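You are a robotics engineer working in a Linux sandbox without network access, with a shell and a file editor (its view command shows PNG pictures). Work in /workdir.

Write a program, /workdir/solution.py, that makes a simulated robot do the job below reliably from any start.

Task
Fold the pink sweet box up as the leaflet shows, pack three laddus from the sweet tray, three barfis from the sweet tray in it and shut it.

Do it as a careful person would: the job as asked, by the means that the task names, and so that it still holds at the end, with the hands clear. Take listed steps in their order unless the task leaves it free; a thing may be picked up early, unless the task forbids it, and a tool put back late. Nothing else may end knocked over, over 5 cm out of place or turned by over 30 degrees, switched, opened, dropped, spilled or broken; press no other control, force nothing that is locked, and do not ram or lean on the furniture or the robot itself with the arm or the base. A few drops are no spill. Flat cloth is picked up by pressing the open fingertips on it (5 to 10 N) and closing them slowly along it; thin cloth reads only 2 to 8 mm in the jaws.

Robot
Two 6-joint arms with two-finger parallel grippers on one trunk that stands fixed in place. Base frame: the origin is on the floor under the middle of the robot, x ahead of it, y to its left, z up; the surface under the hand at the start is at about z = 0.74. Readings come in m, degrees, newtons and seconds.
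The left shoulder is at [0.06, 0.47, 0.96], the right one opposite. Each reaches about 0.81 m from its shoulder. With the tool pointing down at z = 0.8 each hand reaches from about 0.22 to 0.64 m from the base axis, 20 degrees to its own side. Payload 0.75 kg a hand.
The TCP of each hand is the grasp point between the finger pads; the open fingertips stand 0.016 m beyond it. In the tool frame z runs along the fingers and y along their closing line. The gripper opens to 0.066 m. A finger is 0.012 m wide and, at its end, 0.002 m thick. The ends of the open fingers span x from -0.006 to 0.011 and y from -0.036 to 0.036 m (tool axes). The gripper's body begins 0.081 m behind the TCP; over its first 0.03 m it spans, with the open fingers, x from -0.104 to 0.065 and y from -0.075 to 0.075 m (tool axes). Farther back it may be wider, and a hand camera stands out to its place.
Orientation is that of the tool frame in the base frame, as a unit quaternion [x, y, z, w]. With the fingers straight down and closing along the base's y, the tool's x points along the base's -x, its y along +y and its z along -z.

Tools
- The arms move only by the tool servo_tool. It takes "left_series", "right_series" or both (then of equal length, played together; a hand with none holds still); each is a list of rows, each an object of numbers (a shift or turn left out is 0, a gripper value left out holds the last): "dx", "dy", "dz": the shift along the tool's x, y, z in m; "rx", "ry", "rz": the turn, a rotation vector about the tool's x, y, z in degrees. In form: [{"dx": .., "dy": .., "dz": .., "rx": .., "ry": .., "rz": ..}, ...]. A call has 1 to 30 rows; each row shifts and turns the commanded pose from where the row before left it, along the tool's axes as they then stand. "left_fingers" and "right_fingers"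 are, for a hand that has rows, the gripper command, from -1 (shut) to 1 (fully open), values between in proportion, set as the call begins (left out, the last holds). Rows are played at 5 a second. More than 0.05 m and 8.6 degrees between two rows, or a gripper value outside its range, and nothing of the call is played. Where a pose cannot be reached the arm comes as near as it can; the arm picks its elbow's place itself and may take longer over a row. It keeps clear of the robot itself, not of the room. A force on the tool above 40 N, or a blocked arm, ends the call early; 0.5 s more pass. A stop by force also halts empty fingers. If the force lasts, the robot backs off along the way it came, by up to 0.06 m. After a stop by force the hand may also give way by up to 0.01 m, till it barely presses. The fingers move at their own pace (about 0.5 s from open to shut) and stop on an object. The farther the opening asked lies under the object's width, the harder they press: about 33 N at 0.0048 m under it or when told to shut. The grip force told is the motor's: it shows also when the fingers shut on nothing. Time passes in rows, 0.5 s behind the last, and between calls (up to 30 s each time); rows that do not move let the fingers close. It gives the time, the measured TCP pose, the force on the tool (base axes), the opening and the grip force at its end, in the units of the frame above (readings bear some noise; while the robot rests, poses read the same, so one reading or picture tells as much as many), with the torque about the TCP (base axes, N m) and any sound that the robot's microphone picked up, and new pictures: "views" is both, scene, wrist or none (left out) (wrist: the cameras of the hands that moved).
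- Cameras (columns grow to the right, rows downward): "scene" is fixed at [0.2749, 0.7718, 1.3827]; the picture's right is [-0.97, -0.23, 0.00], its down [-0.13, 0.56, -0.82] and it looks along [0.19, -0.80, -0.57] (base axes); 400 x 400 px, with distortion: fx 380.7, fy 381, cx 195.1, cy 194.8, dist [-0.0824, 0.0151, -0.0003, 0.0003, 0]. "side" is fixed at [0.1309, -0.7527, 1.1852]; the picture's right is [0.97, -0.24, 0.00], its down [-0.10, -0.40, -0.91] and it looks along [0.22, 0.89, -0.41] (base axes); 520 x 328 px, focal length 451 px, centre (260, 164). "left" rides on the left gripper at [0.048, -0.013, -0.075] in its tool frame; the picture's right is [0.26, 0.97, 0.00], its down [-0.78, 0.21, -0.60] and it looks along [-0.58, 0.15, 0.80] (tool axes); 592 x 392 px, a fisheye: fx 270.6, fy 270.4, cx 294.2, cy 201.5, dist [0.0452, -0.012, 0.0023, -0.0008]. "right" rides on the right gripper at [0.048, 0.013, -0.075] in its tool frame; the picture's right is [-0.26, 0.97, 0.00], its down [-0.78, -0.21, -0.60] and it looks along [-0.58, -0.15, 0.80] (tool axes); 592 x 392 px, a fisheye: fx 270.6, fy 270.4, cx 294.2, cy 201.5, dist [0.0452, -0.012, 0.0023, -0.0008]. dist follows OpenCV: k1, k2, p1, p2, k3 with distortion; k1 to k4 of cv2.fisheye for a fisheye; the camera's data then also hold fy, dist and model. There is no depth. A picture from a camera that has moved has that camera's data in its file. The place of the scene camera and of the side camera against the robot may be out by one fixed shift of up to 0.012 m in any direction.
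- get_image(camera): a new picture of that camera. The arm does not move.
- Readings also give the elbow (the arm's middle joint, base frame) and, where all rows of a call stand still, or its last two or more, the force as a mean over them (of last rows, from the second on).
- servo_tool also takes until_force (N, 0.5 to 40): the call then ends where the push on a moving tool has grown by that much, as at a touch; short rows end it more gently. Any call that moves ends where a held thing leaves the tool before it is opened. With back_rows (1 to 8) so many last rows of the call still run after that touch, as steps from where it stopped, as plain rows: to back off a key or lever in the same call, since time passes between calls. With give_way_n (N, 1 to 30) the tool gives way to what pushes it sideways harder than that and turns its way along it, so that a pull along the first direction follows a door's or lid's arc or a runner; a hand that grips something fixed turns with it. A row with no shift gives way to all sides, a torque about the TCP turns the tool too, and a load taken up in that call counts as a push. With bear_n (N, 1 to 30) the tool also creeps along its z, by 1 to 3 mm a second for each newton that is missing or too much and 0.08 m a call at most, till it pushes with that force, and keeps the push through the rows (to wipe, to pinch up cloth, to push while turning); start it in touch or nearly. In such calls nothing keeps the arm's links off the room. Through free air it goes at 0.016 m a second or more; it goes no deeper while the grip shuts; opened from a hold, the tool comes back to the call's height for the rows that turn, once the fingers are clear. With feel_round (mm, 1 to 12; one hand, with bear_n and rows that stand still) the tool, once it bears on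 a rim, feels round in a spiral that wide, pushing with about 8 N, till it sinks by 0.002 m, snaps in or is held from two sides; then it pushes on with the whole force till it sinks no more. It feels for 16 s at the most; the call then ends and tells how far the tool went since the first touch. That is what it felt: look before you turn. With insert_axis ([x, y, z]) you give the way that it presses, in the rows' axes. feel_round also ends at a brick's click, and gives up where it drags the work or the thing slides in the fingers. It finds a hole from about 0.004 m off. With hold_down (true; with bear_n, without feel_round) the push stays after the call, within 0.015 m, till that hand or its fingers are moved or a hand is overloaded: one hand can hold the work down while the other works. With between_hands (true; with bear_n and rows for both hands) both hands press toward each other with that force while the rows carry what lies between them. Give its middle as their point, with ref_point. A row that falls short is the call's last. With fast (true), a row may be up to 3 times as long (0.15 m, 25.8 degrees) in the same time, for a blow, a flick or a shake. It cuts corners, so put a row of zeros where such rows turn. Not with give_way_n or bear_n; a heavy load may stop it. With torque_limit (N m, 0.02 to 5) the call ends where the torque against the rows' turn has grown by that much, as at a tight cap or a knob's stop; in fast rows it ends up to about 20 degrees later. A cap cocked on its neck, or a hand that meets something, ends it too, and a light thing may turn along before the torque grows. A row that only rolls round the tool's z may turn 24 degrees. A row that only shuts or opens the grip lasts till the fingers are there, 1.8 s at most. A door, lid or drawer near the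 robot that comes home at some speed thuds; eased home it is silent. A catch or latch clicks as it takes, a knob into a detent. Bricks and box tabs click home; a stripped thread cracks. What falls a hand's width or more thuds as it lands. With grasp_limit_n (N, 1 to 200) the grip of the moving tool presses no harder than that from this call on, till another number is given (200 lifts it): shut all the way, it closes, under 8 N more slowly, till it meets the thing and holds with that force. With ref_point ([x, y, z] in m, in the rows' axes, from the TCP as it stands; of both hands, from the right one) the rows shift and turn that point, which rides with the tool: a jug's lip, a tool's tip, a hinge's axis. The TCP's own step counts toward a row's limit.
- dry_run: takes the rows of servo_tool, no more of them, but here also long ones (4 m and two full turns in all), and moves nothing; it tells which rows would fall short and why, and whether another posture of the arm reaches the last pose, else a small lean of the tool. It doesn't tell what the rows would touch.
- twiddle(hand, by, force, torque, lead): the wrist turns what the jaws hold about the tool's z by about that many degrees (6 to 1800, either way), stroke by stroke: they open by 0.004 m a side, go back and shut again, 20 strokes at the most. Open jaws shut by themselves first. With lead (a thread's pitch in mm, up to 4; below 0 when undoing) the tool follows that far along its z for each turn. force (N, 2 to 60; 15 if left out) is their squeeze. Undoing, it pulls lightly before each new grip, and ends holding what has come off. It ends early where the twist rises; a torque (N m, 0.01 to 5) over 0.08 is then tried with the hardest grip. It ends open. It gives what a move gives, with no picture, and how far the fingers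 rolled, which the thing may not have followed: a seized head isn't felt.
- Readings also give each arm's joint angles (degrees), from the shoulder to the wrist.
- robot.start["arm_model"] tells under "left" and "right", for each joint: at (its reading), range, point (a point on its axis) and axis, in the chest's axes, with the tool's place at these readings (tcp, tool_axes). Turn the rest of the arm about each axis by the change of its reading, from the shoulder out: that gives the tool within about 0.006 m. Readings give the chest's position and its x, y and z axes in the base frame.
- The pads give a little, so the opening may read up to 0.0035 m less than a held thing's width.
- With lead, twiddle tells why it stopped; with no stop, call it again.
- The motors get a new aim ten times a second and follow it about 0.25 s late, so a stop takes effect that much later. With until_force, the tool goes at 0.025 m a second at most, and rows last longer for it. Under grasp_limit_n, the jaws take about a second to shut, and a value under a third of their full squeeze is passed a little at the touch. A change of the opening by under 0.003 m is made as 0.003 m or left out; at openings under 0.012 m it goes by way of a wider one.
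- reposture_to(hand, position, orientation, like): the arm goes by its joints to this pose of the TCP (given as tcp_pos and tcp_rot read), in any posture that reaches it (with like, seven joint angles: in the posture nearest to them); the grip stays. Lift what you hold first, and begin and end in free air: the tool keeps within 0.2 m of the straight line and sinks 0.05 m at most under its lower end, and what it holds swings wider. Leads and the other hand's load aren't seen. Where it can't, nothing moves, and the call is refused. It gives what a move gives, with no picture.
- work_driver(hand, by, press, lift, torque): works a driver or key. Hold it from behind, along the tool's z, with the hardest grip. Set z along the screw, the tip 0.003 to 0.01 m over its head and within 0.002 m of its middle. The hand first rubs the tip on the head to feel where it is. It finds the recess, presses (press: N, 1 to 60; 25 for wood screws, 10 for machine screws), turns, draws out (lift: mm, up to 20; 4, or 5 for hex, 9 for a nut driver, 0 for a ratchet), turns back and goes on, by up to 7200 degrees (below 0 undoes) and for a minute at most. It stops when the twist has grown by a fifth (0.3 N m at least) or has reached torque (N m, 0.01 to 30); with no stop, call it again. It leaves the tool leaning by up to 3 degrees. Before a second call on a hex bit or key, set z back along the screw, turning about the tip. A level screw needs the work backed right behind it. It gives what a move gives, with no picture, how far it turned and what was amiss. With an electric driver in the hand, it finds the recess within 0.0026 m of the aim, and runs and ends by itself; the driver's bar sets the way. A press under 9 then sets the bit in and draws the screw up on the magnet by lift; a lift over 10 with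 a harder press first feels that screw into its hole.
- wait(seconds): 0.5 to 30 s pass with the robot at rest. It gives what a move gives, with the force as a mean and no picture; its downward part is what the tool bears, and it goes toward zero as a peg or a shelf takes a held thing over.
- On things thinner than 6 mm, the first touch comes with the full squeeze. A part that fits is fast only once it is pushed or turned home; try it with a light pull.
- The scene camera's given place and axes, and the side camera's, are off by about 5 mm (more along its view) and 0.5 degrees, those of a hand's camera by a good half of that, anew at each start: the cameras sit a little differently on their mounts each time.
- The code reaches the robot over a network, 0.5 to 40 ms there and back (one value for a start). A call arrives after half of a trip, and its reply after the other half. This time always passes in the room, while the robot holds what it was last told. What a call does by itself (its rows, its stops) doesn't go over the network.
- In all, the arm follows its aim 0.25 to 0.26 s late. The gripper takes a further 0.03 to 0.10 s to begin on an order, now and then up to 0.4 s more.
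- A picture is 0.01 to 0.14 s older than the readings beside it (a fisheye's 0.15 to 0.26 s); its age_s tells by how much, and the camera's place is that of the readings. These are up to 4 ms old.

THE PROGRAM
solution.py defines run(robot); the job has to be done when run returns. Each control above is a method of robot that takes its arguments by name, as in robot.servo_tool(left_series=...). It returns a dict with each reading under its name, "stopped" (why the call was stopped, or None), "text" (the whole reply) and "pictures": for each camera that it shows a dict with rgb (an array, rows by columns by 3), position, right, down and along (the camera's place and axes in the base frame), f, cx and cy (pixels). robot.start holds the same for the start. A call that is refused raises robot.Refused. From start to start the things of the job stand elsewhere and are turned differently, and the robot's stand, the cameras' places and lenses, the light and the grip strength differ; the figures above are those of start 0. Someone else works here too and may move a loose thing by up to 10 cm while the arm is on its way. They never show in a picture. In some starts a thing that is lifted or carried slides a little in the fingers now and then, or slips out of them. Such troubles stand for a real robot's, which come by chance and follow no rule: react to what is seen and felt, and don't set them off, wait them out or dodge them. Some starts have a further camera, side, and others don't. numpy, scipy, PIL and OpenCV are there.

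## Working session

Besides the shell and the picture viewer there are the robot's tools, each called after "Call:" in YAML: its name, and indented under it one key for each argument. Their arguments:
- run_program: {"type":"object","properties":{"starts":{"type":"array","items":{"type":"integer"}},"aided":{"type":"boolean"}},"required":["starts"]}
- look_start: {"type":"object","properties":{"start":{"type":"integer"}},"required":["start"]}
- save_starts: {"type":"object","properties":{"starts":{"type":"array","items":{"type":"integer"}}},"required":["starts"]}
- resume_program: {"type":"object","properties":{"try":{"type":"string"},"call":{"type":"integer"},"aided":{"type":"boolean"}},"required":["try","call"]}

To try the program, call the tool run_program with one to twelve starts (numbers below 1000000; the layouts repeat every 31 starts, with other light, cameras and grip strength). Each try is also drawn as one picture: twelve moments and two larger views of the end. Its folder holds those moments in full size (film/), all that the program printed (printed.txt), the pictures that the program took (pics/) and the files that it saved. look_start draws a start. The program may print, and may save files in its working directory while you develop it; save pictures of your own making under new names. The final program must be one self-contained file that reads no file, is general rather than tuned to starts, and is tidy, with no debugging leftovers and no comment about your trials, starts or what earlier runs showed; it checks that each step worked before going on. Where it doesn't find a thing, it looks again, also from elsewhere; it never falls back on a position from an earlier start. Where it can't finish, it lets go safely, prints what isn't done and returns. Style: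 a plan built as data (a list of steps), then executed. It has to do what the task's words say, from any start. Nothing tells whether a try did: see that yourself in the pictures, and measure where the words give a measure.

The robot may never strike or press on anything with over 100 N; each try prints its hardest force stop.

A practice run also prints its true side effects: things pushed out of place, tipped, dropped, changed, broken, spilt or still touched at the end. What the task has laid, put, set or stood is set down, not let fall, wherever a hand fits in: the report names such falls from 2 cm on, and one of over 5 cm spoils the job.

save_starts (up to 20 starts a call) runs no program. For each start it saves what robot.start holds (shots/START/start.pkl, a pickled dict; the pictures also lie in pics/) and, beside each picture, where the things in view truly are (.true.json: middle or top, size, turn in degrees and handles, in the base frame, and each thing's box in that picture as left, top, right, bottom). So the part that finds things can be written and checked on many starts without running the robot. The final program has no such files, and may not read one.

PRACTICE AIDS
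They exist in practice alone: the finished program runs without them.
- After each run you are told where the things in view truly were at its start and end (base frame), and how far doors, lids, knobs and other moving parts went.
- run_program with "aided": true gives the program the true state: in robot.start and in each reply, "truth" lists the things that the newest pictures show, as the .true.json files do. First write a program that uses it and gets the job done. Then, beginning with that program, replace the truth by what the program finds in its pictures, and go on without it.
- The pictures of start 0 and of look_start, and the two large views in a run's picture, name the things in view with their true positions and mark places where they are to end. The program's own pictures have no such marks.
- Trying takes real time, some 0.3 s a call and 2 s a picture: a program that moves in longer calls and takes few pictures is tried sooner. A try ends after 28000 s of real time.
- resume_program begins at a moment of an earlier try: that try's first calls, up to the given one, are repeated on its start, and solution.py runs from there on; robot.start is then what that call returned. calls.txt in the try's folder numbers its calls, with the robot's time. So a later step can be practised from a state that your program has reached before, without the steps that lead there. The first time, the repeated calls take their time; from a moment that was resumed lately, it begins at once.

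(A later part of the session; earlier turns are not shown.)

```bash
cd /workdir; cat src/f_looking.py src/g_shifting.py src/j_plan.py
```

```text
# --------------------------------------------------------------------------------------- looking

# The direction, in tool axes, in which a hand's camera sees best past the fingers.
CLEAR_SIGHT = unit([-0.40, 0, 0.92])
CAMERA_PLACE = np.array([0.048, 0, -0.075])
WORK_MIDDLE = np.array([0.35, 0.10, 0.77])

# Places of the left and the right camera from which the box is watched; the first are the hands' home.
WATCH_POSTS = (((0.28, 0.31, 1.03), (0.28, -0.15, 1.03)),
               ((0.25, 0.21, 1.10), (0.25, -0.04, 1.10)),
               ((0.36, 0.36, 1.06), (0.36, -0.12, 1.06)))

# Places of a hand's camera, and headings, from which the flat blank is sighted.
SURVEY_POSTS = {
    'left': (((0.24, 0.14, 1.08), 0), ((0.42, 0.30, 1.02), -110), ((0.33, 0.02, 1.00), 50),
             ((0.44, 0.14, 0.99), 100), ((0.30, 0.30, 0.97), -50)),
    'right': (((0.25, 0.00, 1.08), 10), ((0.44, -0.06, 1.04), 100), ((0.32, 0.05, 0.98), -30),
              ((0.34, -0.14, 1.00), 70), ((0.40, 0.03, 1.00), 140)),
}
OFFSET_SPREAD = np.radians([2, 1.5, 1.5, 4, 2, 4])
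MOUNT_SPREAD = np.repeat([0.003, 0.3], 3)
POSE_NOISE = np.repeat([0.0007, 0.15], 3)
Sighting = namedtuple('Sighting', 'hand joints mount camera weights round')


def aimed(eye, target, heading):
    """The pose of a hand whose camera is at `eye` and sees the target, its fingers toward `heading`."""
    away = -np.array([cos(heading), sin(heading), 0])
    axes = tool_axes(np.subtract(target, eye), away) @ tool_axes(CLEAR_SIGHT, X).T
    return at(axes, np.asarray(eye), CAMERA_PLACE)


def post_pose(job, hand, post=0):
    return job.local(aimed(WATCH_POSTS[post][hand.name == 'right'], WORK_MIDDLE, 0))


def go_home(job, hand):
    hand.swing(post_pose(job, hand), opening=WIDE_OPEN)


def watch(job, post=0):
    job.play({hand: Move(hand.by_joints(post_pose(job, hand, post)), WIDE_OPEN)
              for hand in job.hands.values()}, free=True, look=True)
    return [hand.view() for hand in job.hands.values()]


def level(pose):
    return on_table(*pose[:2, 3], yaw_of(pose))


def adopt(job, fit):
    job.box, job.angles = fit.pose, fit.angles


def inspect(job, doubts=()):
    """Takes both hands clear and finds the box, and the angles of the creases that are in doubt."""
    for post in range(len(WATCH_POSTS)):
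        views = watch(job, post)
        fit = fit_box(views, level(job.box), job.angles, doubts)
        if not is_good(fit):
            fits = [fit_box(views, pose, job.angles, doubts) for pose in search_box(views, job.angles)]
            fit = max([fit, *fits], key=lambda one: one.matched * one.support)
        if is_good(fit):
            adopt(job, fit)
            if post:
                watch(job)
            return
    raise Trouble('the box is not to be seen')


def sight_box(job, hand):
    """Makes sure where the box is, from the picture that this hand has just taken near it."""
    fit = fit_edges([hand.view()], BOX, job.box, job.angles, loose_creases(job.angles), (16, 10, 6, 4, 3),
                    (0.005, 1.5))
    if is_good(fit) and is_near(fit.pose, job.box, 0.012, 6):
        job.box = fit.pose
    elif not any(length(each.push) > 8 for each in job.hands.values()):
        raise Trouble('the box is not where it was')


def hover(job, hand, pose, opening):
    """Takes a hand to a pose near the box, as the box is seen from there."""
    hand.swing(pose, opening=opening, look=True)
    sight_box(job, hand)
    if not is_near(hand.goal(), pose, 0.004, 2):
        hand.through([pose], free=True, look=True)


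def find_blank(job):
    """Finds the flat blank roughly, with cameras that are not yet calibrated."""
    for post in (None, *range(len(WATCH_POSTS))):
        views = watch(job, post) if post is not None else [
            View(picture, camera_pose(picture)) for picture in job.reply.get('pictures', {}).values()]
        fits = [fit_camera(view, pose) for view in views for pose in search_box([view], FLAT)]
        fits = [fit for fit in fits if is_good(fit) and fit.matched >= 80]
        if fits:
            job.box = max(fits, key=lambda fit: fit.matched * fit.support).pose
            return
    raise Trouble('the blank is not to be seen')


def sight_blank(job, hand, number):
    """Pictures of the blank from several postures, each with the camera's pose in the box's frame."""
    sightings, middle = [], put(job.box, BLANK_MIDDLE)
    for eye, heading in SURVEY_POSTS[hand.name]:
        poses = [aimed(eye, middle, heading + turn) for turn in (0, 25, -25, 50, -50)]
        for pose in [pose for pose in poses if room(hand.name, [pose]) > 0][:1]:
            hand.swing(job.local(pose), opening=WIDE_OPEN, look=True)
            fit = fit_camera(hand.view(), job.box)
            if is_good(fit) and fit.matched >= 60:
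                spread = 4 * np.linalg.inv(fit.information)[3:, 3:] + np.diag(POSE_NOISE ** 2)
                sightings.append(Sighting(hand.name, hand.joints() - hand.offsets, hand.told_mount(),
                                          inverse(fit.pose) @ fit.cameras[0],
                                          np.linalg.cholesky(np.linalg.inv(spread)).T, number))
    go_home(job, hand)
    return sightings


def solve_arms(sightings, box):
    """Joint offsets and camera mounts that fit all sightings, the box's last pose, and the misfit."""
    rounds = sightings[-1].round + 1

    def state(x):
        arms = {name: (part[:6] * OFFSET_SPREAD, frame(rotation(part[9:] * MOUNT_SPREAD[3:]),
                                                       part[6:9] * MOUNT_SPREAD[:3]))
                for name, part in zip(SIGN, x[:24].reshape(2, 12))}
        return arms, [on_table(*place) for place in x[24:].reshape(rounds, 3) * [MM, MM, 1]]

    def misses(x):
        arms, boxes = state(x)
        return np.concatenate([x[:24]] + [
            one.weights @ gap(boxes[one.round] @ one.camera, tool_pose(
                one.hand, one.joints + arms[one.hand][0]) @ one.mount @ arms[one.hand][1])
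            for one in sightings])

    places = np.tile([*box[:2, 3] / MM, yaw_of(box)], (rounds, 1))
    for one in sightings:
        seen = tool_pose(one.hand, one.joints) @ one.mount @ inverse(one.camera)
        places[one.round] = *seen[:2, 3] / MM, yaw_of(seen)
    rough = least_squares(misses, np.r_[np.zeros(24), places.ravel()])
    fine = least_squares(misses, rough.x, loss='soft_l1', f_scale=2)
    arms, boxes = state(fine.x)
    return arms, boxes[-1], np.sqrt(np.mean(fine.fun[24:] ** 2))


def survey(job):
    """Calibrates both arms on the flat blank, which must have lain still meanwhile."""
    number = job.sightings[-1].round + 1 if job.sightings else 0
    if not job.sightings:
        find_blank(job)
        watch(job)
    new = [sight_blank(job, hand, number) for hand in job.hands.values()]
    if min(map(len, new)) < 3:
        raise Trouble('the blank was not seen often enough')
    sightings = job.sightings + new[0] + new[1]
    arms, box, misfit = solve_arms(sightings, job.box)
    if misfit > 2.5:
        raise Trouble('the pictures of the blank do not agree')
    job.sightings, job.box = sightings, box
    for name, hand in job.hands.items():
        hand.aim = hand.aim - hand.offsets + arms[name][0]
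        hand.offsets, hand.mount = arms[name]
# -------------------------------------------------------------------------- bringing the box about

WORK_RIGHT_EDGE = -0.085
WALL_GRIP_HEIGHT = 22
FRONT_WALL_MIDDLE = -65.6


def kept_clear(job, pose):
    """This pose of the box, shifted so that it keeps off the leaflet and the tray."""
    x, y, _ = BOX.points(pose, job.angles).T
    return shifted(pose, (min(LEAFLET_FOOT - x.max(), 0), max(WORK_RIGHT_EDGE - y.min(), 0), 0))


def blank_spot(place):
    """The spot nearest to this place where a fingertip stands well on the flat blank."""
    spots = grid((-0.125, 0.125), (-0.15, 0.27), (0, 0), step=0.005)[::2]
    spots = spots[np.any([panel.outside(spots) < -0.009 for panel in BOX.panels.values()], axis=0)]
    return spots[length(spots - place).argmin()] + UP * 0.0033


def pressing_pose(job, hand, place, motions):
    """A pose that presses on the blank near this place and can follow its motions; else None."""
    spot, halfway = blank_spot(place), job.box @ motions[len(motions) // 2]
    inward = unit(put(inverse(halfway), SHOULDER[hand.name])[:2] - spot[:2])
    for lean, spin in product((12, 22, 3, 32), (0, 30, -30)):
        axes = leaning(np.degrees(np.arctan2(inward[1], inward[0])) + spin, *inward * lean)
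        pose = at(axes, spot, low_corner(axes))
        if room(hand.name, [job.box @ motion @ pose for motion in (np.eye(4), *motions[::3], motions[-1])]) > 0:
            return pose
    return None


def two_presses(job, motions):
    """Poses in which both hands press on the blank, well apart; None if there are none."""
    halfway = job.box @ motions[len(motions) // 2]
    toward = unit((put(inverse(halfway), SHOULDER['right']) - BLANK_MIDDLE) * [1, 1, 0])
    for spread, turn in product((0.125, 0.105, 0.15), (0, 25, -25)):
        arm = rotation(UP * turn) @ toward * spread
        poses = {hand: pressing_pose(job, hand, BLANK_MIDDLE + arm * hand.sign, motions)
                 for hand in job.hands.values()}
        if all(pose is not None for pose in poses.values()) and all(
                arms_apart(*(job.box @ motion @ pose for pose in poses.values())) > 0.03
                for motion in (np.eye(4), motions[-1])):
            return poses
    return None


def plan_stroke(job, site):
    """Motions of the flat blank toward its site, and the poses of the hands that press on it."""
    def motions_with(turn):
        goal = at(rotation(UP * (yaw_of(job.box) + turn)), put(site, BLANK_MIDDLE), BLANK_MIDDLE)
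        return line(np.eye(4), job.local(kept_clear(job, goal)), 0.006, 1.5, BLANK_MIDDLE)

    turn = wrap(yaw_of(site) - yaw_of(job.box))
    for most in (48, 30, 15):
        motions = motions_with(turn / (abs(turn) // most + 1))
        poses = two_presses(job, motions)
        if poses is not None:
            return motions, poses
    motions = motions_with(0)
    pose = pressing_pose(job, job.left, BLANK_MIDDLE, motions)
    if pose is None:
        raise Trouble('the blank is out of reach')
    return motions, {job.left: pose}


def slide_blank(job, site):
    """Fingertips press on the flat blank and take it along."""
    press = 12
    motions, poses = plan_stroke(job, site)
    for hand, pose in poses.items():
        hand.point = low_corner(pose[:3, :3])
        hover(job, hand, shifted(pose, UP * 0.07), 0)
        hand.through([pose])
        hand.stay(3, push=-UP * press)
    moves = {}
    for hand in poses:
        path = [motion @ hand.goal() for motion in motions]
        ahead = np.diff([put(pose, hand.point) for pose in (hand.goal(), *path)], axis=0)
        moves[hand] = Move(path, None, press * (0.35 * ahead / (length(ahead)[:, None] + 1e-4) - UP))
    job.play(moves)
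    job.box = job.box @ motions[-1]
    job.play({hand: Move([hand.goal()] * 2, None, NO_PUSH) for hand in poses})
    job.play({hand: Move(hand.straight([shifted(hand.goal(), UP * 0.07)], 0.02)) for hand in poses})


def wall_pose(wall, spin, tilt=0):
    if wall == 'front':
        return at(leaning(spin, tilt, 0), mm(0, FRONT_WALL_MIDDLE, WALL_GRIP_HEIGHT), tip())
    return at(leaning(spin, 0, tilt), mm(92 * SIGN[wall.split()[0]], 0, WALL_GRIP_HEIGHT), tip())


def take_wall(job, hand, wall, pose):
    """Pinches a standing wall from above; a side that leans out is drawn upright."""
    hand.point = tip()
    outward = X * np.sign(pose[0, 3]) * 0.035 * cos(job.angles[wall]) * (wall != 'front')
    hover(job, hand, shifted(pose, outward + UP * 0.063), 0.038)
    hand.through([shifted(pose, outward), pose], free=wall == 'front')
    hand.grip(0.001, 0.014)


def reachable_part(arm, poses):
    """How many of these poses the arm can go through, one after the other."""
    return next((index for index in range(len(poses))
                 if room(arm, poses[max(index - 1, 0):index + 1]) < 0), len(poses))


def shift_box(job, site):
    """Takes the box by a wall as far toward its site as one grip allows."""
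    route = [kept_clear(job, pose) for pose in line(job.box, site, 0.008, 2.5)]
    route = [job.box, *line(job.box, route[0], 0.008, 2.5), *route[1:]]
    if job.angles['inner'] > 70:
        grips = product(job.hands.values(), ['front'], (0, 15, -15), (180, 0))
    else:
        walls = [wall for wall in ('right side', 'left side') if job.angles[wall] > 55]
        grips = product(job.hands.values(), walls, (0, 15, -15), (-90, 90))
    options = [(hand, wall, wall_pose(wall, spin, tilt)) for hand, wall, tilt, spin in grips]
    parts = [reachable_part(hand.name, [place @ pose for place in route]) for hand, _, pose in options]
    if max(parts, default=0) < min(len(route), 5):
        raise Trouble('the box is out of reach')
    hand, wall, pose = options[np.argmax(parts)]
    take_wall(job, hand, wall, pose)
    route, held = route[1:max(parts)], hand.goal()
    hand.move([job.local(place) @ held for place in route])
    job.box = route[-1]
    hand.let_go(0.03, 0.06)


def bring(job, site):
    for _ in range(8):
        if is_near(job.box, site, 0.012, 5):
            return
        if max(job.angles.values()) > 55:
            shift_box(job, site)
        else:
            slide_blank(job, site)
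        inspect(job)
    raise Trouble('the box does not get to its place')
# -------------------------------------------------------------------------------------- the plan

# Where the box has to lie for each stage, so that both arms reach it.
SIDES_SITE = on_table(0.343, 0.10, -90)
FRONT_SITE = on_table(0.336, 0.123, -20)
WALL_SITE = on_table(0.39, 0.05, -26)
LID_SITE = on_table(0.31, 0.08, -90)
PACKING_SITE = on_table(0.33, 0.05, 5)
TRIES = 4

Step = namedtuple('Step', 'name site action arguments check')


def folded(wanted, *doubts):
    """A check that the creases in `wanted`, each with (least, most), are folded so far."""
    alone = [{name: (0, 110)} for name in wanted if not any(name in doubt for doubt in doubts)]

    def check(job):
        inspect(job, (*alone, *doubts))
        return all(least <= job.angles[name] <= most for name, (least, most) in wanted.items())
    return check


def surveyed(rounds):
    def check(job):
        if job.sightings:
            inspect(job)
        return len({sighting.round for sighting in job.sightings}) >= rounds
    return check


def holds(kind, count):
    return lambda job: count_packed(job, kind) >= count


def side_step(side, *arguments):
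    return Step(f'fold up the {side} side', SIDES_SITE, fold_side, (side, *arguments),
                folded({f'{side} side': (62, 100)}))


def ear_step(side, end, *arguments):
    return Step(f'fold in the {side} {end} ear', SIDES_SITE, fold_ear, (side, end, *arguments),
                folded({f'{side} {end} ear': (68, 110)}, {f'{side} side': (50, 100)}))


ROLLED = folded({'front': (78, 100), 'inner': (78, 120)}, {'front': (10, 90), 'top': (0, 80), 'inner': (0, 100)})
PLAN = [
    Step('find the blank', None, survey, (), surveyed(1)),
    Step('put the tray aside', None, put_tray_aside, (), tray_is_aside),
    Step('lay the blank ready', SIDES_SITE, survey, (), surveyed(2)),
    side_step('left', (45, 0), (-90, 28, 0)),
    side_step('right', (-52, 0), (-90, -26, 0)),
    ear_step('right', 'front', (-39, 49), (-83, -22, 2), (15, 15), (15, 1), 84, 38),
    ear_step('right', 'back', (-38, -33), (-40, -22, 2), (23, -4), (28, 2), 72, 34),
    ear_step('left', 'front', (40, 25), (-150, 21, 8), (-14, 14), (-14, 4), 83, 38),
    ear_step('left', 'back', (40, -21), (-140, 16, -9), (-15, -1), (-23, 10), 66, 34),
    *(Step(f'square the {side} side', SIDES_SITE, square_side, (side,), folded({f'{side} side': (77, 100)}))
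      for side in SIGN),
    Step('crease the front wall', FRONT_SITE, crease_front, (), folded({'front': (9, 60)})),
    Step('fold up the front wall and roll it in', FRONT_SITE, fold_front, (WALL_SITE,), ROLLED),
    Step('fold up the back wall', WALL_SITE, fold_back, (), folded({'back': (28, 70)}, {'lid': (0, 45)})),
    Step("fold the lid's flaps", LID_SITE, fold_flaps, (),
         folded({'left wing': (80, 120), 'right wing': (80, 120), 'tuck': (30, 90)},
                {'back': (25, 70)}, {'lid': (20, 70)})),
    *(Step(f'pack {kind} number {count}', PACKING_SITE, pack, (kind,), holds(kind, count))
      for kind in KINDS for count in (1, 2, 3)),
    Step('shut the box', PACKING_SITE, shut_lid, (), folded({'back': (78, 100), 'lid': (82, 105)})),
    Step('put the tray back', None, put_tray_back, (), tray_is_home),
]


def stand_back(job):
    """Lets go of everything and draws both hands up out of the work."""
    for hand in job.hands.values():
        for _ in range(2):
            try:
                hand.move([hand.pose()] * 2, push=[NO_PUSH] * 2)
                if hand.pose()[2, 3] < 0.2:
                    opening = hand.reading('opening')
                    hand.let_go(np.clip(opening + 0.012, 0.05, WIDE_OPEN) if opening > 0.0008 else 0, 0.06)
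                break
            except (Trouble, job.robot.Refused):
                continue


def carry_out(job, step):
    """Tries a step till its check holds; returns what stood in the way, or None."""
    trouble = None
    for _ in range(TRIES):
        try:
            try:
                if step.site is not None:
                    bring(job, step.site)
                step.action(job, *step.arguments)
                trouble = 'it does not look right afterwards'
            except (Trouble, job.robot.Refused) as error:
                trouble = error
                stand_back(job)
                if job.sightings:
                    inspect(job)
            if step.check(job):
                return None
        except (Trouble, job.robot.Refused) as error:
            trouble = error
            stand_back(job)
    return trouble


def run(robot):
    job = Job(robot)
    for index, step in enumerate(PLAN):
        trouble = carry_out(job, step)
        if trouble is not None:
            print(f'Could not {step.name}: {trouble}.')
            print('Not done:', '; '.join(later.name for later in PLAN[index:]))
            return
    print('The box is folded, packed and shut.')
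```

```bash
cd /workdir; cat src/h_folding.py
```

```text
# --------------------------------------------------------------------------------------- folding

ROLL_X = 15


def on_blank(panel_frame, x, y, off=0):
    return put(panel_frame, mm(x, y, off))


def pin(job, hand, place, attitude):
    """Holds the box down with the shut fingers on its base."""
    axes = leaning(*attitude)
    hand.point = low_corner(axes)
    hover(job, hand, hand.at(axes, mm(*place, 73)), 0)
    hand.through([hand.at(axes, mm(*place, 3.3))])
    hand.stay(3, push=-UP * 18)


def lift_edge(job, hand, name, axes, edge, outward):
    """A fingertip slides over the table to a flat panel's edge and takes it up by friction."""
    force, top = 11, 41
    hand.through([hand.at(axes, edge + outward * 0.007 + UP * 0.012)], 0.02, free=True)
    places = ([edge + outward * 0.006 + UP * MM * height for height in (6, 3, 0.5, 0, 0)]
              + [edge + outward * MM * distance for distance in (4.5, 3, 1.5, 0, 0, 0)])
    pushes = [-UP * down for down in (0, 0, 0, 3, 7)] + [
        -outward * inward - UP * 6 for inward in np.linspace(0, force + 2, 7)[1:]]
    hand.move([hand.at(axes, place) for place in places], push=pushes)
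    centre, axis = BOX.crease(name, FLAT)
    touch, angles = put(hand.pose(), hand.point), np.r_[0, 2, np.arange(4.5, top, 3)]
    hand.move([hand.at(rotation(axis * 0.6 * angle) @ axes, put(about(centre, axis, angle), touch))
               for angle in angles],
              push=[rotation(axis * angle) @ (UP * 2 * ramp(angle, 0, 10) - outward * force)
                    for angle in angles])
    held = length(hand.miss()) < 0.008
    hand.through([hand.at(axes, put(hand.goal(), hand.point) + outward * 0.012)], push=NO_PUSH)
    return held


def fold_side(job, side, pin_place, pin_attitude):
    """Lifts a side by its edge, then gets a finger behind it and bends it well past upright."""
    hand, helper, name = job.hands[side], job.hands[OTHER[side]], f'{side} side'
    outward, opening, depth, top = X * hand.sign, 0.04, 0.010, 140
    axes, edge = leaning(-90, 9 * hand.sign), mm(136.5 * hand.sign, 0, 0)
    centre, axis = BOX.crease(name, FLAT)

    def behind(angle, radius=0.045):
        return centre + rotation(axis * angle) @ (outward * radius - UP * CARD / 2)

    def under(angle):
        return np.maximum(behind(angle) - UP * depth, [-1, -1, 0])

    pin(job, helper, pin_place, pin_attitude)
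    hand.point = low_corner(axes, np.sign(axes[:, 1] @ outward), opening)
    hover(job, hand, hand.at(axes, edge + outward * 0.007 + UP * 0.06), opening)
    rest = max(job.angles[name], 14)
    if job.angles[name] < 10:
        any(lift_edge(job, hand, name, axes, edge, outward) for _ in range(3))
    hand.through([hand.at(axes, under(rest) + outward * 0.008)], 0.005)
    hand.through([hand.at(axes, under(rest))], 0.004)
    angles = np.arange(rest, 90, 6)
    hand.move([hand.at(axes, under(angle)) for angle in angles],
              push=[rotation(axis * angle) @ (UP * 3 - outward * 4 * cos(angle)) for angle in angles])
    axes = leaning(-90, 25 * hand.sign)
    hand.through([hand.at(axes, behind(angle, 0.035)) for angle in np.linspace(90, top, 9)],
                 push=rotation(axis * top) @ UP * 4)
    job.wait(12)
    hand.through([hand.at(axes, behind(angle, 0.038)) for angle in np.arange(top - 10, 64, -12)],
                 push=NO_PUSH)
    job.angles[name] = 83
    hand.rise(0.05)
    helper.rise(0.08)


def touching(panel, panel_frame, pose, surface, off):
    """This pose, shifted along the panel's normal till the surface is `off` from its outer face."""
    points = put(inverse(panel_frame) @ pose, surface)
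    depth = max(points[panel.outside(points) < 0, 2], default=0)
    return shifted(pose, -panel_frame[:3, 2] * (CARD / 2 + depth + off))


def fold_ear(job, side, end, pin_place, pin_attitude, first_lean, last_lean, most_spin, radius):
    """The flat inside of a finger, turning with the ear, bends it well past square."""
    hand, helper = job.hands[side], job.hands[OTHER[side]]
    name, wall, toward = f'{side} {end} ear', f'{side} side', 1 if end == 'back' else -1
    opening, top, standing = 0.045, 148, job.angles[wall]
    finger = np.sign(leaning(-90)[0, 1] * hand.sign)

    def pose(angle, off=0.0):
        lean = np.add(first_lean, np.subtract(last_lean, first_lean) * ramp(angle, 40, 110))
        axes = leaning(-90 + hand.sign * toward * min(angle, most_spin), *lean)
        wall_angle = np.interp(angle, [0, 50, 90, 150], [standing, min(standing, 84), min(standing, 82), 74])
        ear = job.panel(name, **{wall: wall_angle, name: angle})
        place = on_blank(ear, hand.sign * (99.5 + 8 * ramp(angle, 40, 90)), toward * (65.7 + radius))
        return touching(BOX.panels[name], ear, hand.at(axes, place), finger_surface(finger, opening), off)

    pin(job, helper, pin_place, pin_attitude)
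    hand.point = tip(finger, opening)
    hover(job, hand, shifted(pose(0, 0.010), job.panel(wall)[:3, 0] * hand.sign * 0.06), opening)
    hand.through([pose(0, 0.008)])
    for angles in ((0, 15, 30), (45, 60, 75, 90), np.linspace(105, top, 4)):
        hand.through([pose(angle) for angle in angles])
    job.wait(8)
    hand.through([pose(angle, 0.003) for angle in np.arange(top - 15, 69, -15)], 0.012)
    job.angles.update({name: 84, wall: 73})
    hand.rise(0.055)
    helper.rise(0.08)


def square_side(job, side):
    wall = f'{side} side'
    take_wall(job, job.left, wall, wall_pose(wall, -90))
    job.angles[wall] = 84
    job.left.let_go(0.025, 0.06)


def tip_over(job, hand, name, top):
    """Tips the held box over a crease, so that the table bends the panel beyond it."""
    centre, axis = BOX.crease(name, job.angles)
    held, angles = hand.goal(), np.linspace(0, top, top // 8 + 5)
    hand.point = put(inverse(held), centre + axis * (axis @ (held[:3, 3] - centre)))
    path = [about(centre, axis, -angle) @ held for angle in angles]
    pushes = [-UP * 6 * ramp(angle, 0, 8) for angle in angles]
    hand.move(path[:7], push=pushes[:7])
    if hand.miss()[2] < 0.012:
        hand.move(path[7:], push=pushes[7:])
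        job.wait(8)
    else:
        path = path[:7]
    hand.move(path[::-1], push=NO_PUSH)
    hand.point = tip()


def crease_front(job):
    """Creases the front wall far enough for a finger to get under it."""
    hand, ear = job.right, job.panel('right front ear')
    across = ear[:3, 2]
    down = unit(across * across[2] - UP)
    hand.point = tip()
    pose = hand.at(np.c_[np.cross(across, down), across, down], on_blank(ear, 112, -92))
    hover(job, hand, shifted(pose, -down * 0.06), 0.035)
    hand.through([pose], 0.012)
    hand.grip(0.001, 0.006)
    tip_over(job, hand, 'front', 32)
    job.angles['front'] = 15
    hand.let_go(0.025, 0.06)


def on_inner(job, front, top, inner, radius):
    """A place on the face of the inner wall that the fingers push on."""
    return on_blank(job.panel('inner', front=front, top=top, inner=inner), ROLL_X, -120.8 - radius, -1.4)


def raise_flat_front(job, hand, finger):
    """The inner finger gets under the end of the flat strip and lays it over the ears."""
    opening, rest = 0.054, job.angles['front']

    def pose(front, top, inner, back=0.0):
        total, depth = front + top + inner, 0.015
        axes = leaning(180, 0, np.interp(total, [15, 45, 180], [-4, -12, -15]))
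        if total < 104:
            point = tip(finger, opening) + Y * finger * finger_thickness(depth) - UP * depth
            return at(axes, on_inner(job, front, top, inner, 44) - Y * back, point)
        place = on_inner(job, front, top, inner, np.interp(total, [104, 150], [29, 31]))
        return at(axes, place - mm(0, sin(total), cos(total)) * 1.5, tip(finger, opening + 0.003))

    hand.point = tip(finger, opening)
    hover(job, hand, shifted(pose(rest, 0, 0, 0.014), UP * 0.04), opening)
    hand.through([pose(rest, 0, 0, 0.012)])
    hand.through([pose(*angles) for angles in np.linspace((rest, 0, 0), (92, 42, 14), 13)], 0.008, push=Y * 3)
    hand.through([pose(*angles) for angles in np.linspace((91, 42, 14), (91, 70, 22), 4)[1:]], 0.008,
                 push=Y * 3 - UP * 5)


def raise_curled_front(job, hand, finger):
    """The outer finger pushes up a front wall that has sprung back from an earlier roll."""
    def pose(front, off=0.0, lean=-30):
        return hand.at(leaning(180, 0, lean), on_blank(job.panel('front', front=front), ROLL_X, -102, -1.4 - off))

    hand.point, rest = tip(-finger, WIDE_OPEN), job.angles['front']
    hover(job, hand, pose(rest, 8) @ frame(origin=-UP * 0.06), WIDE_OPEN)
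    hand.through([pose(rest, 8)], free=True)
    hand.through([pose(front) for front in np.linspace(rest, 88, 5)], 0.008)
    hand.through([pose(88, 2, -24)], opening=0.052)


def roll_front(job):
    """Raises the front wall, rolls the inner wall over the ears and keeps both pinched.

    The left hand holds the left side upright meanwhile, as a stop for the wall.
    """
    hand, finger = job.right, np.sign(leaning(180)[1, 1])
    take_wall(job, job.left, 'left side', at(leaning(-90, 3, 32), mm(-91, 25, WALL_GRIP_HEIGHT), tip()))
    job.angles['left side'] = 90
    job.left.stay(2, push=-UP * 12)
    (raise_flat_front if job.angles['inner'] < 25 else raise_curled_front)(job, hand, finger)
    for total in (190, 205, 220, 235, 247):
        top, lean = np.interp(total, [180, 225], [70, 90]), np.interp(total, [200, 262], [-15, 0])
        place = on_inner(job, 90, top, total - 90 - top, np.interp(total, [180, 240], [31, 33]))
        opening = (place[1] + 0.0704) / cos(lean)
        hand.point = tip(finger, opening)
        hand.through([hand.at(leaning(180, 0, lean), place)], 0.006, opening=opening,
                     push=-UP * np.interp(total, [190, 235], [7, 10]))
    hand.point = tip()
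    hand.move([hand.at(leaning(180), mm(ROLL_X, FRONT_WALL_MIDDLE, 20))] * 5, opening=0)
    hand.check_hold(0.005, 0.012)
    job.angles.update({'front': 90, 'top': 70, 'inner': 110, 'left side': 88, 'right side': 88,
                       'left front ear': 89, 'right front ear': 89})
    job.left.let_go(0.025, 0.06)


def lock_front(job):
    """While the right hand holds the rolled wall lightly, the left one presses its tabs home."""
    left, right, axes = job.left, job.right, leaning(-90, -16, 8)
    left.point, job.sounds = tip(), ''
    hover(job, left, left.at(axes, mm(-74, -63.5, 90)), 0)
    left.through([left.at(axes, mm(-74, -63.5, 56))], free=True)
    right.stay(3, opening=0, grasp_limit_n=10)
    left.move([left.at(axes, mm(-74, -63.5, 47))] * 8, push=-UP * 24)
    right.stay(3, opening=0.05, grasp_limit_n=200)
    if 'click' not in job.sounds:
        left.stay(4, push=-UP * 29)
    right.let_go(0.05, 0.07)
    job.wait(3)
    job.angles.update(top=88, inner=92)
    left.rise(0.05)


def fold_front(job, site):
    """Rolls the front wall, takes the box by it to where both hands have room, and locks it."""
    hand = job.right
    roll_front(job)
    x, y, z = put(hand.pose(), hand.point) / MM
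    job.box = job.box @ frame(origin=mm(0, y - FRONT_WALL_MIDDLE, 0))
    route = line(job.box, site, 0.008, 2.5)
    hand.move([job.local(place) @ hand.at(leaning(180, lean), mm(x, FRONT_WALL_MIDDLE, z))
               for place, lean in zip(route, 22 * ramp(np.linspace(0, 1, len(route)), 0.4, 1))])
    job.box = site
    job.box = site @ frame(origin=hand.miss() * [1, 1, 0])
    lock_front(job)


def firm_ear(job, side):
    """The shut fingers bend a back ear once more, so that it springs back no farther than square."""
    hand, name, top = job.left, f'{side} back ear', 156
    surface = np.r_[finger_surface(-1, 0), finger_surface(1, 0)]

    def pose(angle, off=0.0):
        ear = job.panel(name, **{name: angle})
        place = on_blank(ear, 120 * SIGN[side], 93)
        return touching(BOX.panels[name], ear, hand.at(leaning(180, -8, 32), place), surface, off)

    hand.point = tip()
    hover(job, hand, shifted(pose(60, 0.006), UP * 0.045), 0)
    hand.through([pose(60, 0.006)], free=True)
    hand.through([pose(angle) for angle in np.linspace(70, top, 9)])
    job.wait(6)
    hand.through([pose(angle, 0.003) for angle in np.linspace(top, 85, 5)[1:]])
    job.angles[name] = 90
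    hand.rise(0.045)


def fold_back(job):
    """Tips the box on its back wall, once no ear stands over that."""
    take_wall(job, job.right, 'front', wall_pose('front', 180))
    for side in SIGN:
        firm_ear(job, side)
    job.right.let_go(0.03, 0.06)
    go_home(job, job.right)
    take_wall(job, job.left, 'front', wall_pose('front', 180))
    tip_over(job, job.left, 'back', 94)
    job.angles['back'] = 43
    job.left.let_go(0.035, 0.06)


def in_plane(panel_frame, direction, flip):
    """Axes of a hand that pinches this panel, its fingers along that direction of the blank."""
    along, across = panel_frame[:3, :3] @ [cos(direction), sin(direction), 0], panel_frame[:3, 2] * flip
    return np.c_[np.cross(across, along), across, along]


def clasp(job, hand, name, place, direction, flip, opening, back, look=False):
    """Pinches a raised panel from its edge."""
    panel = job.panel(name)
    hand.point = tip()
    pose = hand.at(in_plane(panel, direction, flip), on_blank(panel, *place))
    if look:
        hover(job, hand, pose @ frame(origin=-UP * back), opening)
    else:
        hand.swing(pose @ frame(origin=-UP * back), opening=opening)
    hand.through([pose], 0.012, free=True)
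    hand.grip(0.001, 0.008)


def lid_hold(job, hand):
    return inverse(job.panel('lid')) @ hand.pose()


def follow_lid(job, hand, hold):
    """Takes the lid's place from the hand that holds it."""
    hand.check_hold(0.001)
    job.box = job.box @ hand.pose() @ inverse(hold) @ inverse(job.panel('lid'))


def raise_lid(job):
    """Creases the lid, which then stands about upright; the left hand keeps hold of it."""
    hand = job.left
    clasp(job, hand, 'lid', (-68, 196), -33, 1, 0.05, 0.06, look=True)
    hold, start, top = lid_hold(job, hand), (job.angles['back'], job.angles['lid']), (78, 64)

    def path(first, last, count):
        return [job.panel('lid', back=back, lid=lid) @ hold for back, lid in np.linspace(first, last, count)]

    hand.through(path(start, top, 14), push=-UP * 3)
    job.wait(8)
    hand.through(path(top, (50, 34), 8), push=NO_PUSH)
    job.angles.update(back=42, lid=42)
    follow_lid(job, hand, hold)
    return hold


def bend_flap(job, hand, name, place, direction, flip):
    """Pinches a flap of the held lid and turns it square; it springs back about half way."""
    top, start = 95, job.angles[name]
    clasp(job, hand, name, place, direction, flip, 0.035, 0.05)
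    (centre, axis), held = BOX.crease(name, job.angles), hand.goal()
    hand.move([about(centre, axis, angle - start) @ held for angle in np.linspace(start, top, 21)[1:]])
    job.wait(5)
    job.angles[name] = 55
    hand.move([about(centre, axis, angle - start) @ held for angle in np.linspace(top, 55, 7)[1:]])
    hand.let_go(0.025, 0.05)


def flatten_wing(job, hand):
    """With one finger behind the lid, the other folds the bent wing flat on it; the hand keeps hold."""
    name, lid, radius, opening = f'{hand.name} wing', job.panel('lid'), 0.027, 0.05
    finger, inside, outward = hand.sign, lid[:3, 2], lid[:3, 0] * hand.sign
    axes = in_plane(lid, 90 + 105 * hand.sign, finger)
    crease = on_blank(lid, 86.8 * hand.sign, 180)

    def pose(angle, opening, off=0.0):
        along = outward * cos(angle) + inside * sin(angle)
        behind = outward * sin(angle) - inside * cos(angle)
        place = crease + along * radius + behind * (CARD / 2 + off) + outward * 0.0013
        return at(axes, place, tip(finger, opening))

    start = job.angles[name] - 15
    hand.point = tip(finger, opening)
    hand.swing(pose(start, opening, 0.004) @ frame(origin=-UP * 0.04), opening=opening)
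    hand.through([pose(start, opening, 0.006)], 0.012, free=True)
    hand.through([pose(angle, opening) for angle in np.linspace(start, 100, 6)], push=-outward * 5)
    for angle in (120, 140):
        opening = radius * sin(angle) + 0.006
        hand.point = tip(finger, opening)
        hand.through([pose(angle, opening)], 0.004, opening=opening, push=-outward * 5 * sin(angle))
    hand.point = tip()
    hand.through([hand.at(axes, crease - outward * 0.019 + inside * CARD / 2)] * 4, 0.004,
                 opening=0, push=NO_PUSH)
    job.angles[name] = 172
    job.play({each: Move([each.pose()] * 2, None, NO_PUSH) for each in job.hands.values()})


def fold_flaps(job):
    """The hands take turns at holding the lid, while the other one folds its flaps."""
    left, right = job.left, job.right
    hold = raise_lid(job)
    for name, place, direction, flip in (('tuck', (48, 258), 202, -1), ('right wing', (104, 192), 236, 1)):
        if job.angles[name] < 35:
            bend_flap(job, right, name, place, direction, flip)
            follow_lid(job, left, hold)
    flatten_wing(job, right)
    follow_lid(job, left, hold)
    hold = lid_hold(job, right)
    left.let_go(0.04, 0.06)
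    follow_lid(job, right, hold)
    bend_flap(job, left, 'left wing', (-104, 192), -60, -1)
    follow_lid(job, right, hold)
    flatten_wing(job, left)
    right.let_go(0.06, 0.07)
    job.wait(4)
    left.let_go(0.06, 0.07)
    job.angles.update({'left wing': 100, 'right wing': 100})


def stop_front(job, hand):
    """Sets both fingertips against the front wall."""
    axes = leaning(90, 0, -30)
    hand.point = tip() + X * 0.005
    hover(job, hand, hand.at(axes, mm(0, -90, 70)), 0.06)
    hand.through([hand.at(axes, mm(0, -80, 22)), hand.at(axes, mm(0, -71, 22))], free=True)


def shut_lid(job):
    """The left hand lays the lid down, one finger behind the back wall; the right one guides the tuck in."""
    left, right, opening = job.left, job.right, 0.064
    finger = -np.sign(leaning(180)[1, 1])

    def on_lid(back, lid, off=0.0):
        place = on_blank(job.panel('lid', back=back, lid=lid), 0, 169, -2.4 - off)
        lean = np.degrees(np.arccos(np.clip((0.0704 - place[1]) / opening, -1, 1)))
        return left.at(leaning(180, 0, min(lean, 50)), place)

    def on_tuck(lid, tuck, off=0.0):
        flap = job.panel('tuck', back=88, lid=lid, tuck=tuck)
        return right.at(leaning(90, 0, -33), on_blank(flap, 0, 264, -1.4 - off))

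    stop_front(job, right)
    left.point = tip(finger, opening)
    start, tuck, tucked = (job.angles['back'], job.angles['lid']), job.angles['tuck'], 110
    hover(job, left, shifted(on_lid(*start, 30), UP * 0.04), opening)
    left.through([on_lid(*start, 8)], free=True)
    for states in (np.linspace(start, (70, 46), 5), np.linspace((75, 46), (88, 62), 6)):
        inward = job.panel('lid', back=states[-1][0], lid=states[-1][1])[:3, 2]
        left.through([on_lid(*state) for state in states], push=inward * 4)
    job.angles.update(back=88, lid=62)
    right.through([shifted(right.goal(), -Y * 0.03), shifted(on_tuck(62, tuck - 10, 10), -Y * 0.03),
                   on_tuck(62, tuck - 10, 6)], 0.012, opening=0.05, free=True)
    job.play({right: Move(right.straight([on_tuck(62, angle) for angle in np.linspace(tuck, tucked, 7)]),
                          None, Y * 4),
              left: Move([left.goal()] * 6, None, -Y * 4 - UP)})
    for angles in ((66, 70, 74), (77.5, 81)):
        job.play({right: Move([on_tuck(angle, tucked) for angle in angles]),
                  left: Move([on_lid(88, angle) for angle in angles], None, -Y * 4 - UP * 3)})
    job.play({right: Move(right.straight([shifted(right.goal(), mm(0, -25, 10))]), None, NO_PUSH),
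              left: Move([left.goal()] * 3, None, -UP * 5)})
    left.move([on_lid(90, angle) for angle in (83, 86, 88, 90, 90)], push=-UP * 14)
    job.wait(5)
    job.angles.update({'back': 88, 'lid': 93, 'tuck': 87, 'left back ear': 88, 'right back ear': 88})
    left.rise(0.06)
    right.rise(0.04)
```

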